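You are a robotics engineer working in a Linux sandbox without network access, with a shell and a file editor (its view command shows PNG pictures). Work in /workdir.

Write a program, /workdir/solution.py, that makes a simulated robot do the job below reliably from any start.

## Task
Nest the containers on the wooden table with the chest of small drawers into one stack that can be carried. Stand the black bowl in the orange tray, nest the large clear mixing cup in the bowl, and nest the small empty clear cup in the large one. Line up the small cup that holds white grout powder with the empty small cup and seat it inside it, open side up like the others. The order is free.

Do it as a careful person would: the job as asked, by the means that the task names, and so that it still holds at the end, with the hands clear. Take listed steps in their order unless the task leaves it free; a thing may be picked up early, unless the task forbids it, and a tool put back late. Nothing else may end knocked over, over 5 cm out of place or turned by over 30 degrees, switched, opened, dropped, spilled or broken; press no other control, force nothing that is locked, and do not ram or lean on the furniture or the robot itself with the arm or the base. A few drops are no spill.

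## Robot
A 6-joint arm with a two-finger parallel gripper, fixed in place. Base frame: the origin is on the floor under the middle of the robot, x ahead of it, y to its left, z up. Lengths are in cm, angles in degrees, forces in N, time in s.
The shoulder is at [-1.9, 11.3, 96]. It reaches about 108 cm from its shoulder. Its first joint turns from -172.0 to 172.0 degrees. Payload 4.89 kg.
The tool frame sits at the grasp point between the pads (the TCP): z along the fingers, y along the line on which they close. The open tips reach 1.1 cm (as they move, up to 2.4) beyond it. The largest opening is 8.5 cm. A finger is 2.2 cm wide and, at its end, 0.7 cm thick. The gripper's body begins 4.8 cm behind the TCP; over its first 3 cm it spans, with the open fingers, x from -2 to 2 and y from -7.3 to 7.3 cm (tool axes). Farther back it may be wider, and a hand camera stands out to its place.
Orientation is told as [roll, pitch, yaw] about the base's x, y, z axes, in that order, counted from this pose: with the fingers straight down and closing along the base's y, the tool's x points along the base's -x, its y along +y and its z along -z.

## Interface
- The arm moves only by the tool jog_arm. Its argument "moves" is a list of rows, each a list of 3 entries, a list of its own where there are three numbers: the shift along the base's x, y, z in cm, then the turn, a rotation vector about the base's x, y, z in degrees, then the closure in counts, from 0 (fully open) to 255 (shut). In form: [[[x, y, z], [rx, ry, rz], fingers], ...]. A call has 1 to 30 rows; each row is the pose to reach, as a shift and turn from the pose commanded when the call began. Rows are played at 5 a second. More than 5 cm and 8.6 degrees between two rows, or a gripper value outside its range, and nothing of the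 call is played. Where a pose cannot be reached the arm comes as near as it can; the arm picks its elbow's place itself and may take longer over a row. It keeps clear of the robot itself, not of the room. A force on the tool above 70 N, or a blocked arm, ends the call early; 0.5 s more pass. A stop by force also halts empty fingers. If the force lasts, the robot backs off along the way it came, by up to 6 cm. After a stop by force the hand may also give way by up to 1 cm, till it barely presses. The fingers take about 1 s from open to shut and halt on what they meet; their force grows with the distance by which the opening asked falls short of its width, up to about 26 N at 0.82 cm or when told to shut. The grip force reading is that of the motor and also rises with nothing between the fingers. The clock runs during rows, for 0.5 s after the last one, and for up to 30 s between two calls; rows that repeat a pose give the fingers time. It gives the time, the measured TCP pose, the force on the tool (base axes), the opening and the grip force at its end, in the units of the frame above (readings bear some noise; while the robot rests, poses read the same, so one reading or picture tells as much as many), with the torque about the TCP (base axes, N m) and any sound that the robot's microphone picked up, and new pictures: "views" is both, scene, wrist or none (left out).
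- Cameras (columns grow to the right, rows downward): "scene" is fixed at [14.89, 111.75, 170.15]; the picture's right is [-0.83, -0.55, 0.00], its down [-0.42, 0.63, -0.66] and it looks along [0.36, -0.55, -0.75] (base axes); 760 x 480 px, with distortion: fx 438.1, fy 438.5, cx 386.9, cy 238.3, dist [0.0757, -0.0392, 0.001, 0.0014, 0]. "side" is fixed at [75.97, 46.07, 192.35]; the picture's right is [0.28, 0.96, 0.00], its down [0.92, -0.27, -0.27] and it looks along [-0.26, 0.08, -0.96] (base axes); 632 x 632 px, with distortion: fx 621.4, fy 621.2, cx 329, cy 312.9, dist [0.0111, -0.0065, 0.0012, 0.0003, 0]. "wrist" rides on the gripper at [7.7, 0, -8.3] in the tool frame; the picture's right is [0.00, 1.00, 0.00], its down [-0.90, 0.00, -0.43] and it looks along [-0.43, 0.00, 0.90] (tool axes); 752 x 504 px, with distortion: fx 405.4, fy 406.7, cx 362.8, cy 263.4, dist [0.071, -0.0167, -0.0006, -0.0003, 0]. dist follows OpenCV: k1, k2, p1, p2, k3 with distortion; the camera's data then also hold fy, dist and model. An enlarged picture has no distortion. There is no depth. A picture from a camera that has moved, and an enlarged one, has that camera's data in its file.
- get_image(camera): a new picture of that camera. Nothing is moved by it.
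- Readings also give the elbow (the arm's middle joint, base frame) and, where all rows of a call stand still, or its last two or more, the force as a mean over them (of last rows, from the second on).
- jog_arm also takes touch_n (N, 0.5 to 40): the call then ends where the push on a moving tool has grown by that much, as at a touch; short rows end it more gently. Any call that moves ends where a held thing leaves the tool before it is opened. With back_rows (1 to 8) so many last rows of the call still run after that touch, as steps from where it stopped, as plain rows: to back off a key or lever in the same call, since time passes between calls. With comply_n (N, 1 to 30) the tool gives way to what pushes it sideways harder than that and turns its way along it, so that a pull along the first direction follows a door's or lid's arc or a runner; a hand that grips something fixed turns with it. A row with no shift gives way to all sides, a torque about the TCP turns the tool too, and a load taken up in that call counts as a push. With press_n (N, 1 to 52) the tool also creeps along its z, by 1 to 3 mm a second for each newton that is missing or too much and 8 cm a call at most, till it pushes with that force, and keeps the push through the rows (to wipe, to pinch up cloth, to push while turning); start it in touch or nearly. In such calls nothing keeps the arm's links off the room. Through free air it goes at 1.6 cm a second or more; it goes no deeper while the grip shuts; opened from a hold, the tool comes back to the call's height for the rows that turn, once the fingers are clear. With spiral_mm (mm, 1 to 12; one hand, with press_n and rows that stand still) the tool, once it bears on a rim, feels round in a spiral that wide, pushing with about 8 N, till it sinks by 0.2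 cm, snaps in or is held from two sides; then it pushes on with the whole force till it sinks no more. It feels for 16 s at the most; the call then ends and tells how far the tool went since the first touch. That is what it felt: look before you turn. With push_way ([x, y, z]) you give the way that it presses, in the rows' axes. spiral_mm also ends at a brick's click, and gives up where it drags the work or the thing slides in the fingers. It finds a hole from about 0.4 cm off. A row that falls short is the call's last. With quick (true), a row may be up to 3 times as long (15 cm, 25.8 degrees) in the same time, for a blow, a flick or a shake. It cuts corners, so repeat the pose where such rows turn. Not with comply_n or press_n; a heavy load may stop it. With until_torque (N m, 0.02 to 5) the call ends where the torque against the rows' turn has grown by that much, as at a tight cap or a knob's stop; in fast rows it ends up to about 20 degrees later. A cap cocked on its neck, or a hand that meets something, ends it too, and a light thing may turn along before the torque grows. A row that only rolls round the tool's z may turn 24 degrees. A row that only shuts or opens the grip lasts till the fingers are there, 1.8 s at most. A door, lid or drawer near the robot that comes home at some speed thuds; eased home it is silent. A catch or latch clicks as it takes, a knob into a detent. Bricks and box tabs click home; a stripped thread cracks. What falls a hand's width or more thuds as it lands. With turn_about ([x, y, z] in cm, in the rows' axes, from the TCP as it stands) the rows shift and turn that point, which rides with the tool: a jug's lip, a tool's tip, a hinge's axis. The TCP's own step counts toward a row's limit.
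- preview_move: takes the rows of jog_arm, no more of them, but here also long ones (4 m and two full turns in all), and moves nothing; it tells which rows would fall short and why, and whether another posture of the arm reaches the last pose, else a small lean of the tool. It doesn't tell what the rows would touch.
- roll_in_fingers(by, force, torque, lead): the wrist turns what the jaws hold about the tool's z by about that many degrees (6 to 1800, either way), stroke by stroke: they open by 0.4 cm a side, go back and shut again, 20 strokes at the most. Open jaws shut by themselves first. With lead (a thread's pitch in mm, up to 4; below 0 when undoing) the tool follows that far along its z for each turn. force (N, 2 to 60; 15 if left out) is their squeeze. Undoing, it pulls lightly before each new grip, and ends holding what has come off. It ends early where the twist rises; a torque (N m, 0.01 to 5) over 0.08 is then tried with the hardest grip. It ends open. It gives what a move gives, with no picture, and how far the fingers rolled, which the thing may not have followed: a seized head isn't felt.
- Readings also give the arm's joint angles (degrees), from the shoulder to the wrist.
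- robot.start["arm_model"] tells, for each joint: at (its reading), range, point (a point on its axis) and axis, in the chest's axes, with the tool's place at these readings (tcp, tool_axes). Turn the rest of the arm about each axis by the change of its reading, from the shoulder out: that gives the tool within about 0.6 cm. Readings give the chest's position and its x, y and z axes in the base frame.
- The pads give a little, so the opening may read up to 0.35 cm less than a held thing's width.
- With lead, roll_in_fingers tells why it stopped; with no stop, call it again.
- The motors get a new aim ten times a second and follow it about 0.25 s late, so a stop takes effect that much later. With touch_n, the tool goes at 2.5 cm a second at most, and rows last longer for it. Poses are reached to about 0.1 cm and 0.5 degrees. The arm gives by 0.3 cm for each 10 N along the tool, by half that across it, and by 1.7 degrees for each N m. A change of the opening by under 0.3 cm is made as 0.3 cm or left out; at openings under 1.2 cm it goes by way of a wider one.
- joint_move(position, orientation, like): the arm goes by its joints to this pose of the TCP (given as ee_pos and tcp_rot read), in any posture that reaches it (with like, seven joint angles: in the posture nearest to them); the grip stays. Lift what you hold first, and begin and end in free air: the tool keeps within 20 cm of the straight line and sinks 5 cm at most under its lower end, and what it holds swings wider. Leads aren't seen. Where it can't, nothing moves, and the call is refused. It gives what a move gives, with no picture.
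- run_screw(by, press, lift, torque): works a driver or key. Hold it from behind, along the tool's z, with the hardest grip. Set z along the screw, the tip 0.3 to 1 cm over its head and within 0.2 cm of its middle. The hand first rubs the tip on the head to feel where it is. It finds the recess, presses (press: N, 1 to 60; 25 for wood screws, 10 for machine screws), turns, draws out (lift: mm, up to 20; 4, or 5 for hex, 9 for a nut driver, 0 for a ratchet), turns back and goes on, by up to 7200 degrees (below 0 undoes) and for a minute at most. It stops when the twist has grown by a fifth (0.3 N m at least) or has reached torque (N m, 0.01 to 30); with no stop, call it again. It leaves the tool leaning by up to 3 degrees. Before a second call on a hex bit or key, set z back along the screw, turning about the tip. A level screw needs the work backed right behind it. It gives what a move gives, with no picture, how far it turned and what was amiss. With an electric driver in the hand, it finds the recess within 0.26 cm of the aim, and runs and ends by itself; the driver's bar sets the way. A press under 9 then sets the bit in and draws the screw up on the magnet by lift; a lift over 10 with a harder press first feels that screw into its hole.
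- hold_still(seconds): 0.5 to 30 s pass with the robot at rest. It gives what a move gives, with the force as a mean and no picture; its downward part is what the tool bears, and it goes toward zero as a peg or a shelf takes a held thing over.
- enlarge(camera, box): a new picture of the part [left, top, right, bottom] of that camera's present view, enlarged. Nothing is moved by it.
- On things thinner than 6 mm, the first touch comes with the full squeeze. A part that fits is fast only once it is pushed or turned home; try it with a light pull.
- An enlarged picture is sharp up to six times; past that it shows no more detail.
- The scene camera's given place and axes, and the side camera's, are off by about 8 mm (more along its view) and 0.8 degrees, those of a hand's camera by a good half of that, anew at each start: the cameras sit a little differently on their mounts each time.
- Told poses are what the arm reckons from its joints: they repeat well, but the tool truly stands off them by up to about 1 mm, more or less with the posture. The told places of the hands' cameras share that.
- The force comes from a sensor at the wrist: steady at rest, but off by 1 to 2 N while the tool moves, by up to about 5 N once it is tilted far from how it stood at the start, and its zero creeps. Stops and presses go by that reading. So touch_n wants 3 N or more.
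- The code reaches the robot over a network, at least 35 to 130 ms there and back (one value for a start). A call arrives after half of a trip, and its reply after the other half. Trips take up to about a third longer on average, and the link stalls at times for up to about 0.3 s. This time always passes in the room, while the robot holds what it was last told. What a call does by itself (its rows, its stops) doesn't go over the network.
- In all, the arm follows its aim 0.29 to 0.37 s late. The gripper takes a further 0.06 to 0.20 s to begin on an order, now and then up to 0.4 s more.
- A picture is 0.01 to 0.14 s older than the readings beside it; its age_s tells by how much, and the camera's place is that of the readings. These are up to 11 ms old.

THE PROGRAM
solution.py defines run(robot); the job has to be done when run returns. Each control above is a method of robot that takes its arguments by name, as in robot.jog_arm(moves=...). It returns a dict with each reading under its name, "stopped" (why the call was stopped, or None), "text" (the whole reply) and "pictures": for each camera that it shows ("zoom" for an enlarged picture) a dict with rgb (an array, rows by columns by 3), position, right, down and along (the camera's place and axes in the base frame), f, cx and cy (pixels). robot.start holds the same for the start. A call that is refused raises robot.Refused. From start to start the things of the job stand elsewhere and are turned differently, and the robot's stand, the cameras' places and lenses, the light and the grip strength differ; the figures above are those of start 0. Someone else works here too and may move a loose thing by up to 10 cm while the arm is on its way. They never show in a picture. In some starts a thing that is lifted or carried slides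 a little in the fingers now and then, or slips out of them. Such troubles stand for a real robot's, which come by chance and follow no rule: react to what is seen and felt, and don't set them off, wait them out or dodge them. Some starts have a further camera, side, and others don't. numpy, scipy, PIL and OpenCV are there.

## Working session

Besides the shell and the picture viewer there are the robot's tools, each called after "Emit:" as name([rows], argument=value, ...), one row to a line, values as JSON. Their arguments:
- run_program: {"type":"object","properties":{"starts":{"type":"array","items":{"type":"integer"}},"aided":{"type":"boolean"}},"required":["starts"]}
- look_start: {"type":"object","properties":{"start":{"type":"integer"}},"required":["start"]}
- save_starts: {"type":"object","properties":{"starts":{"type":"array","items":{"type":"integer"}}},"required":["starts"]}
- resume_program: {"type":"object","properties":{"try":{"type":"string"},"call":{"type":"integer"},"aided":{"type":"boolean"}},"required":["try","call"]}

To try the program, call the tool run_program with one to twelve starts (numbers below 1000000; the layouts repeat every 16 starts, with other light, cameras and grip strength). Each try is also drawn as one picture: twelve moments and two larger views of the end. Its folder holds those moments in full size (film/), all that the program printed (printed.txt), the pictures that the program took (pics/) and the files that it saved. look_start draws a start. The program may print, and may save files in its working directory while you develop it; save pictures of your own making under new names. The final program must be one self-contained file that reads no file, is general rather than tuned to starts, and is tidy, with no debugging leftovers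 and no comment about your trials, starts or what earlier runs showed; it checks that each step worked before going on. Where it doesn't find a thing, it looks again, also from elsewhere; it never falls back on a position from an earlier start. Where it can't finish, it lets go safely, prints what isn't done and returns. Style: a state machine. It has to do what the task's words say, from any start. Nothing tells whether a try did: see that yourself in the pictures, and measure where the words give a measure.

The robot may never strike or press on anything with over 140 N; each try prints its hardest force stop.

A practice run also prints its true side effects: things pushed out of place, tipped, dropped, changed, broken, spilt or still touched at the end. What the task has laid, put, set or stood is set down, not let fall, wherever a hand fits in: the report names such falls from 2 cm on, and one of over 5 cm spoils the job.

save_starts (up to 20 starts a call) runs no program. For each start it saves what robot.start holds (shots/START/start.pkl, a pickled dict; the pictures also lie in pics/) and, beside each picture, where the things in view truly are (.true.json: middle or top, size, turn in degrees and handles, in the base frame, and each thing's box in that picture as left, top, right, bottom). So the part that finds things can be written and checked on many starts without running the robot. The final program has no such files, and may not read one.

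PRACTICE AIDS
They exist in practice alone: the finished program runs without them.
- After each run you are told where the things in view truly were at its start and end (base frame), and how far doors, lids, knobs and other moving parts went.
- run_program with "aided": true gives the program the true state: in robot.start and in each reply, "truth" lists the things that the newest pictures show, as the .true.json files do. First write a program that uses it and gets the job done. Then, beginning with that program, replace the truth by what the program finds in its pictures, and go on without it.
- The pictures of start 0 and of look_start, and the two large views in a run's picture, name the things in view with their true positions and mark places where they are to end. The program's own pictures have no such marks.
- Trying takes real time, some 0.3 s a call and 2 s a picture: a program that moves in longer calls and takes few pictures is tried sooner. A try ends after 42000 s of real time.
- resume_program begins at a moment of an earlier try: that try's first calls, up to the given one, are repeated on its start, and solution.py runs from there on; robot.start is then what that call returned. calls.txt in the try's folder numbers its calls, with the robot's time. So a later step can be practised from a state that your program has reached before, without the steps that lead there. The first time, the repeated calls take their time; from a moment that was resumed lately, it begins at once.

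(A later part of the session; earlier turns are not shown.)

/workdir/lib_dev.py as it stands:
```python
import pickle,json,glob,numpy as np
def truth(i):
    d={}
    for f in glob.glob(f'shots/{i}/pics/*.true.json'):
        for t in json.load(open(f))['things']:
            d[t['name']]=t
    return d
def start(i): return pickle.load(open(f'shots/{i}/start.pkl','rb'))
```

View /tmp/m_scene.png

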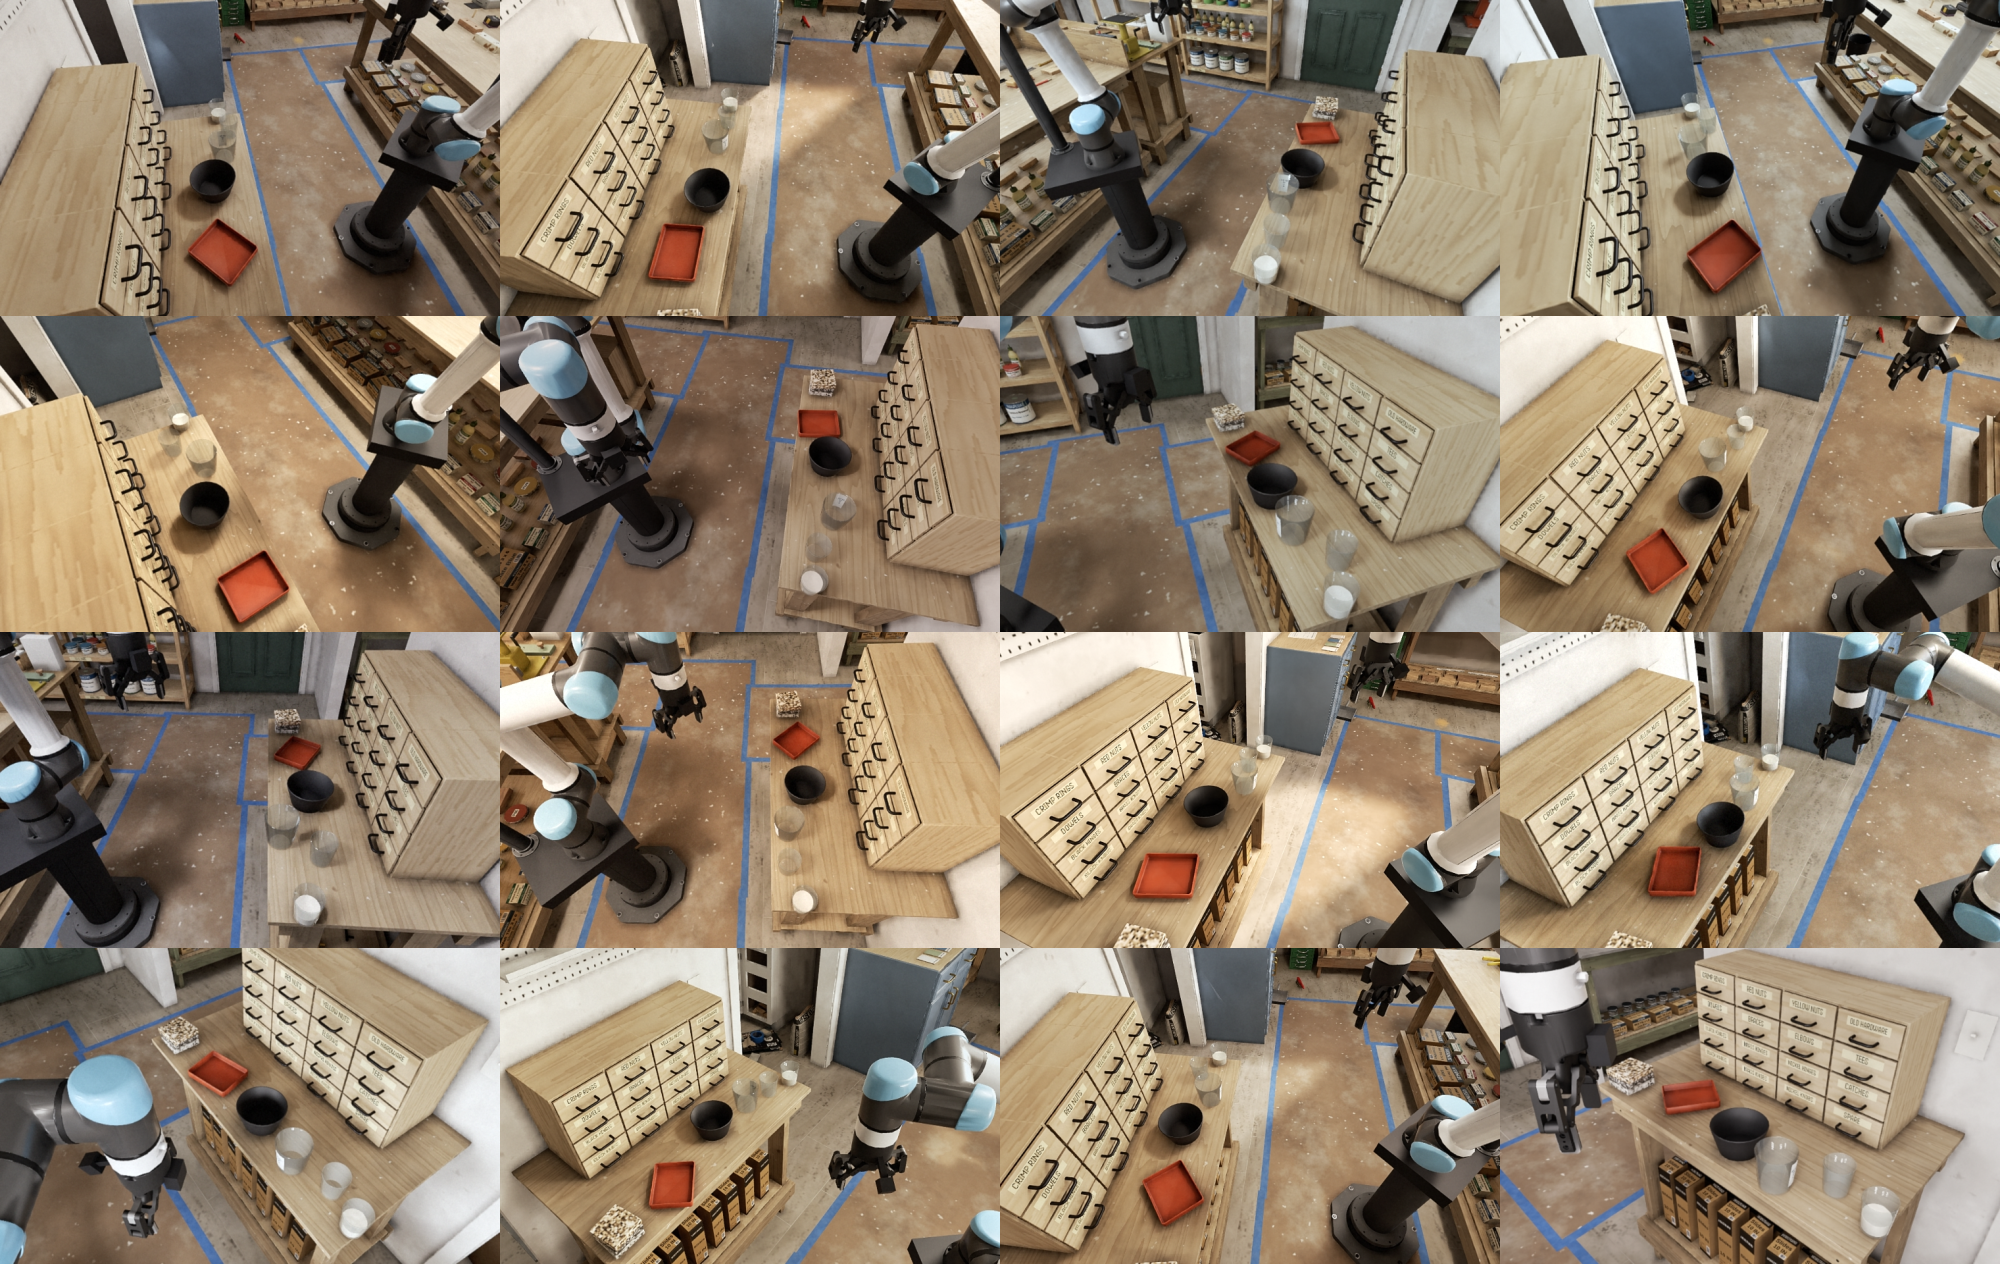

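View /tmp/m_side.png

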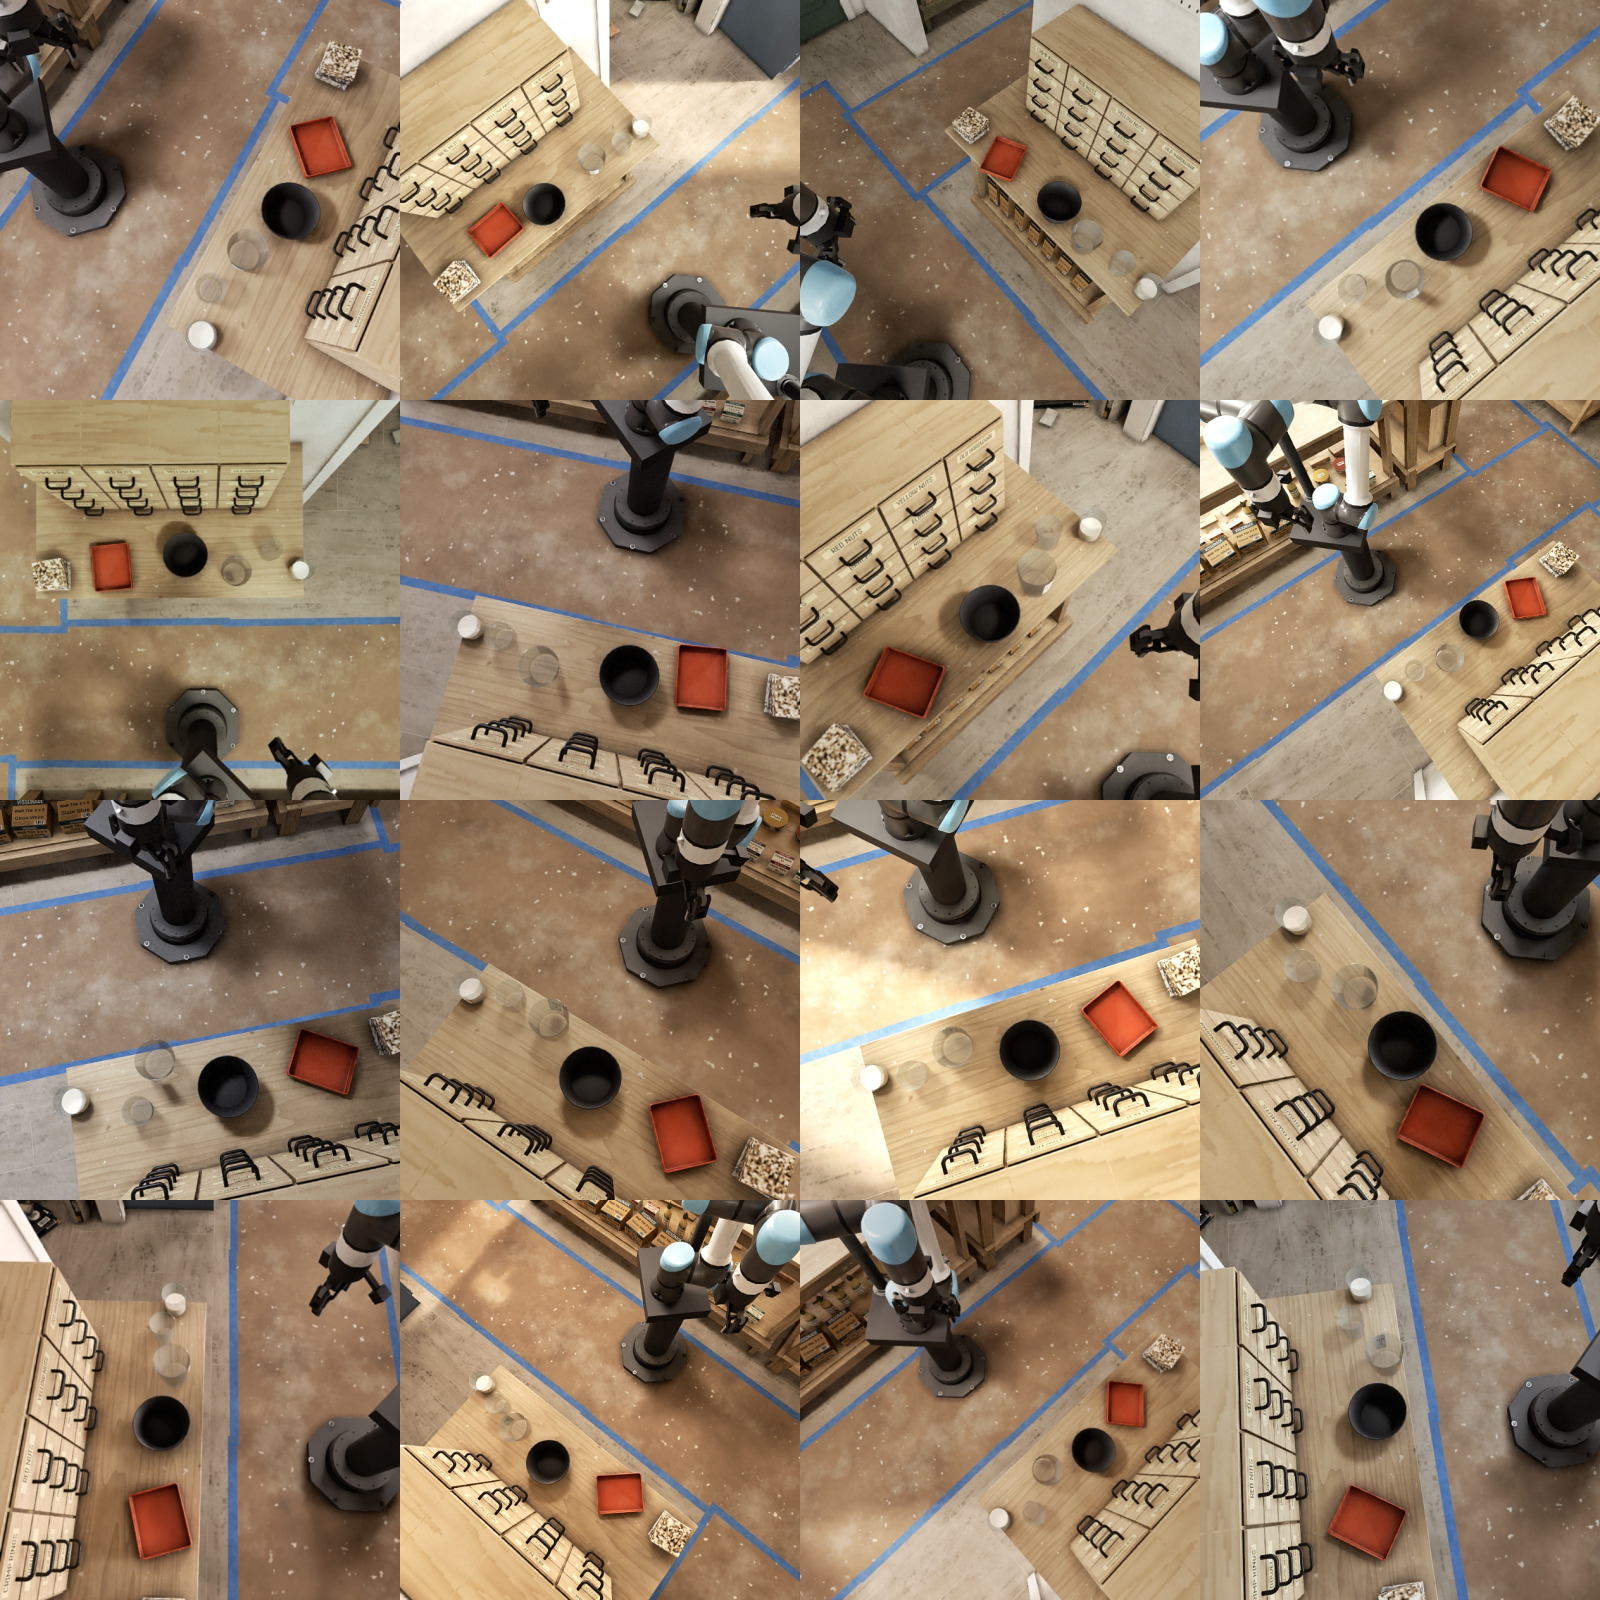

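```bash
cd /workdir; python3 -c "
from lib_dev import *
for i in range(16):
    s=start(i); m=s['arm_model']
    print(i,s['chest position'],m['point'][0],m['at'])
"
cat > solution.py <<'E'
import numpy as np, pickle
from scipy.spatial.transform import Rotation as Rot
R0=np.diag([-1.,1,-1])
def rot_of(r): return Rot.from_euler('xyz',r['tcp_rot'],degrees=True).as_matrix()@R0
def tool_rot(psi,th,phi=0):
    psi,th,phi=np.radians([psi,th,phi])
    h=np.array([np.cos(psi),np.sin(psi),0]); l=np.array([-h[1],h[0],0]); up=np.cos(phi)*np.array([0,0,1.])+np.sin(phi)*l
    z=np.sin(th)*h-np.cos(th)*up; x=np.cos(th)*h+np.sin(th)*up
    return np.column_stack([x,np.cross(z,x),z])
class A:
    def __init__(s,robot): s.r=robot; s.last=robot.start; s.g=0
    def go(s,p,R,views='none',**k):
        p0=np.array(s.last['ee_pos']); Rn=rot_of(s.last)
        d=np.array(p)-p0; w=Rot.from_matrix(R@Rn.T).as_rotvec(degrees=True)
        n=int(max(np.ceil(np.linalg.norm(d)/3),np.ceil(np.linalg.norm(w)/7),1))
        rows=[[list(d*i/n),list(w*i/n),s.g] for i in range(1,n+1)]
        s.last=s.r.jog_arm(moves=rows,views=views,**k)
        print('go',np.round(p,1),s.last['ee_pos'],s.last['joint angles'],s.last['stopped'])
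        return s.last
def run(robot):
    a=A(robot); T={t['name']:np.array(t['centre']) for t in robot.start['truth']['things']} if isinstance(robot.start['truth'],dict) else {t['name']:np.array(t['centre']) for t in robot.start['truth']}
    print(T)
    p=np.array(a.last['ee_pos'])
    a.go(p,tool_rot(90,0)); print(a.last['text'])
    a.go([45,45,120],tool_rot(55,25),'both')
    out=[]
    for n,back,z,th in [('mixing cup',8,115,25),('empty paint cup',2,108,30),('cup of grout powder',2,108,30),('cup of grout powder',18,104,65),('mixing cup',20,104,65),('grout bowl',24,104,65),('grout bowl',6,110,35),('empty hardware tray',6,110,35)]:
        c=T[n]; az=np.degrees(np.arctan2(c[1],c[0]-6)); h=np.array([np.cos(np.radians(az)),np.sin(np.radians(az)),0])
        q=c-back*h; q[2]=z
        r=a.go(q,tool_rot(az+8,th),'wrist'); out.append(r)
    print(r['text'])
    r=robot.enlarge(camera='wrist',box=[200,100,500,300]); print(r['text'], {k:v for k,v in r['pictures']['zoom'].items() if k!='rgb'}, r['pictures']['zoom']['rgb'].shape)
    pickle.dump(out,open('out.pkl','wb'))
E
```

```text
0 [0.02, 0.02, 96.01] [6.0, 0.0, 0.0] [35.06, -17.31, 0.0, 81.34, 64.01, 89.98, 35.05]
1 [0.01, 0.0, 95.99] [6.0, 0.0, 0.0] [-4.74, -12.11, 0.0, 89.39, 77.5, 89.74, -4.76]
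2 [0.01, 0.0, 96.02] [6.0, 0.0, 0.0] [71.91, -13.88, 0.0, 81.87, 68.03, 89.99, 71.91]
3 [-0.01, 0.01, 96.0] [6.0, 0.0, 0.0] [46.96, -7.3, 0.0, 75.68, 68.37, 90.0, 47.02]
4 [0.01, 0.0, 95.99] [6.0, 0.0, 0.0] [-2.1, -10.25, 0.0, 80.76, 70.63, 89.97, -2.13]
5 [-0.02, 0.01, 96.02] [6.0, 0.0, 0.0] [-6.65, -11.79, 0.0, 87.44, 75.77, 90.07, -6.72]
6 [0.0, -0.0, 96.01] [6.0, 0.0, 0.0] [34.75, -8.39, 0.0, 81.68, 73.39, 90.0, 34.7]
7 [0.0, -0.02, 95.99] [6.0, 0.0, 0.0] [-12.22, -21.0, 0.0, 85.04, 64.05, 90.05, -12.05]
8 [-0.0, 0.0, 96.0] [6.0, 0.0, 0.0] [25.86, -8.11, 0.0, 77.83, 69.73, 89.99, 25.81]
9 [0.0, -0.01, 96.02] [6.0, 0.0, 0.0] [50.04, -4.32, 0.0, 80.22, 75.82, 89.95, 50.18]
10 [0.01, -0.01, 96.01] [6.0, 0.0, 0.0] [1.91, -10.12, 0.0, 80.76, 70.65, 90.01, 1.79]
11 [-0.01, -0.0, 95.98] [6.0, 0.0, 0.0] [33.56, -4.05, 0.0, 80.34, 76.28, 90.01, 33.55]
12 [-0.01, 0.01, 96.0] [6.0, 0.0, 0.0] [11.94, -11.87, 0.0, 92.53, 80.71, 90.01, 11.88]
13 [-0.0, -0.0, 96.0] [6.0, 0.0, 0.0] [69.46, -14.87, 0.0, 84.54, 69.76, 90.01, 69.46]
14 [0.0, 0.01, 95.99] [6.0, 0.0, 0.0] [16.96, -18.67, 0.0, 81.53, 62.79, 89.85, 17.17]
15 [0.0, -0.01, 96.01] [6.0, 0.0, 0.0] [14.89, -20.38, 0.0, 86.9, 66.61, 90.07, 14.91]
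```

Emit:
run_program(starts=[0], aided=true)

```text
start 0: the program ran to its end; ended at 22 s after 11 calls; force stops 0; side effects: none; picture: runs/002_start0/film.png
truly, at the start (base frame, cm): grout bowl middle [57.7, 72.7, 91.8], turned 138.0 degrees; empty hardware tray middle [41.4, 88.2, 89.2], turned 178.0 degrees; mixing cup middle [64.4, 59.0, 93.0], turned 45.0 degrees; empty paint cup middle [70.5, 48.0, 92.0], turned 76.0 degrees; cup of grout powder middle [80.1, 42.9, 92.0], turned -45.0 degrees
truly, at the end (base frame, cm): grout bowl middle [57.7, 72.7, 91.8], turned 138.0 degrees; empty hardware tray middle [41.4, 88.2, 89.2], turned 178.0 degrees; mixing cup middle [64.4, 59.0, 93.0], turned 45.0 degrees; empty paint cup middle [70.5, 48.0, 92.0], turned 76.0 degrees; cup of grout powder middle [80.1, 42.9, 92.0], turned -45.0 degrees; braces drawer middle [64.5, 103.4, 108.4], slid to 0.0 (shut 0.0, open 16.0); worktop sample middle [19.0, 102.4, 93.0], turned -37.0 degrees; red nuts drawer middle [64.5, 103.4, 116.9], slid to 0.0 (shut 0.0, open 16.0); worktop sample middle [19.0, 102.4, 91.0], turned -41.0 degrees; brass hinges drawer middle [64.5, 103.4, 99.9], slid to 0.0 (shut 0.0, open 16.0); worktop sample middle [19.0, 102.4, 89.0], turned -45.0 degrees; dowels drawer middle [52.5, 115.5, 108.4], slid to 0.0 (shut 0.0, open 16.0); crimp rings drawer middle [52.5, 115.5, 116.9], slid to 0.0 (shut 0.0, open 16.0); black hinges drawer middle [52.5, 115.5, 99.9], slid to 0.0 (shut 0.0, open 16.0); brass knobs drawer middle [64.5, 103.4, 91.4], slid to 0.0 (shut 0.0, open 16.0); elbows drawer middle [76.6, 91.4, 108.4], slid to 0.0 (shut 0.0, open 16.0)
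truly, parts that move: old hardware drawer slides from 0 (shut) to 160 (open) mm: 0 at the start, 0 to 0 on the way, 0 at the end; tees drawer slides from 0 (shut) to 160 (open) mm: 0 at the start, 0 to 0 on the way, 0 at the end; yellow nuts drawer slides from 0 (shut) to 160 (open) mm: 0 at the start, 0 to 0 on the way, 0 at the end; catches drawer slides from 0 (shut) to 160 (open) mm: 0 at the start, 0 to 0 on the way, 0 at the end; elbows drawer slides from 0 (shut) to 160 (open) mm: 0 at the start, 0 to 0 on the way, 0 at the end; nickel hinges drawer slides from 0 (shut) to 160 (open) mm: 0 at the start, 0 to 0 on the way, 0 at the end; spare drawer slides from 0 (shut) to 160 (open) mm: 0 at the start, 0 to 0 on the way, 0 at the end; braces drawer slides from 0 (shut) to 160 (open) mm: 0 at the start, 0 to 0 on the way, 0 at the end
{'grout bowl': array([57.7, 72.7, 91.8]), 'empty hardware tray': array([41.4, 88.2, 89.2]), 'mixing cup': array([64.4, 59. , 93. ]), 'empty paint cup': array([70.5, 48. , 92. ]), 'cup of grout powder': array([80.1, 42.9, 92. ])}
go [ 25.   29.7 129.5] [24.98, 29.69, 129.58] [35.1, -17.2, 0.0, 81.2, 63.9, 90.0, 125.0] None
time: 3.4
ee_pos: [24.98, 29.69, 129.58]
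tcp_rot: [0.0, 0.0, -90.0]
contact_force: [-0.6, -1.0, -0.2]
ft_torque: [0.14, -0.08, 0.0]
grip_width: 8.53
gripper_force: 0.0
joint angles: [35.1, -17.2, 0.0, 81.2, 63.9, 90.0, 125.0]
elbow: [-4.71, -6.7, 136.59]
joints allow a turn about the tool's z of: [50.0, -300.0]
chest position: [0.02, 0.02, 96.01]
chest axes: [[1.0, 0.0, 0.0], [0.0, 1.0, 0.0], [0.0, 0.0, 1.0]]
go [ 45  45 120] [44.98, 45.04, 119.93] [32.1, -1.2, 0.0, 92.0, 114.1, 80.5, 159.1] None
go [ 58.8  53.3 115. ] [58.77, 53.26, 115.05] [32.0, 20.9, 0.0, 73.0, 117.4, 81.1, 160.3] None
go [ 68.9  46.8 108. ] [68.91, 46.83, 108.04] [23.7, 25.7, 0.0, 79.1, 133.1, 79.9, 161.7] None
go [ 78.4  41.9 108. ] [78.36, 41.86, 107.95] [17.9, 32.8, 0.0, 68.4, 130.0, 80.1, 162.6] None
go [ 64.5  33.9 104. ] [64.46, 33.94, 103.97] [9.5, 20.2, 0.0, 121.0, 203.3, 64.6, 167.1] None
go [ 50.3  44.8 104. ] [50.36, 44.78, 104.02] [22.0, 15.2, 0.0, 128.4, 204.9, 61.6, 165.5] None
go [ 43.8  53.1 104. ] [43.84, 53.16, 104.0] [32.7, 17.6, 0.0, 124.8, 203.9, 63.4, 166.4] None
go [ 54.2  67.8 110. ] [54.16, 67.77, 109.92] [41.9, 30.3, 0.0, 72.1, 135.6, 78.2, 162.8] None
go [ 39.2  82.6 110. ] [39.21, 82.62, 110.01] [56.4, 39.3, 0.0, 57.2, 129.6, 78.9, 163.7] None
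time: 21.6
ee_pos: [39.21, 82.62, 110.01]
tcp_rot: [-0.1, 34.7, -104.0]
contact_force: [-0.2, -1.7, -1.4]
ft_torque: [0.35, -0.09, 0.07]
grip_width: 8.53
gripper_force: 0.1
joint angles: [56.4, 39.3, 0.0, 57.2, 129.6, 78.9, 163.7]
elbow: [20.3, 22.79, 128.9]
joints allow a turn about the tool's z of: [10.0, -330.0]
chest position: [0.01, 0.02, 96.01]
chest axes: [[1.0, 0.0001, 0.0], [-0.0001, 1.0, 0.0], [0.0, 0.0, 1.0]]
2.53 times; it has an f, cx and cy of its own {'position': array([ 39.63,  84.15, 121.24]), 'right': array([ 0.9706, -0.2409, -0.0024]), 'down': array([-0.238 , -0.9576, -0.1622]), 'along': array([ 0.0368,  0.158 , -0.9868]), 'f': 1026.6, 'cx': 407.4, 'cy': 409.3, 'age_s': 0.047} (503, 752, 3)
```

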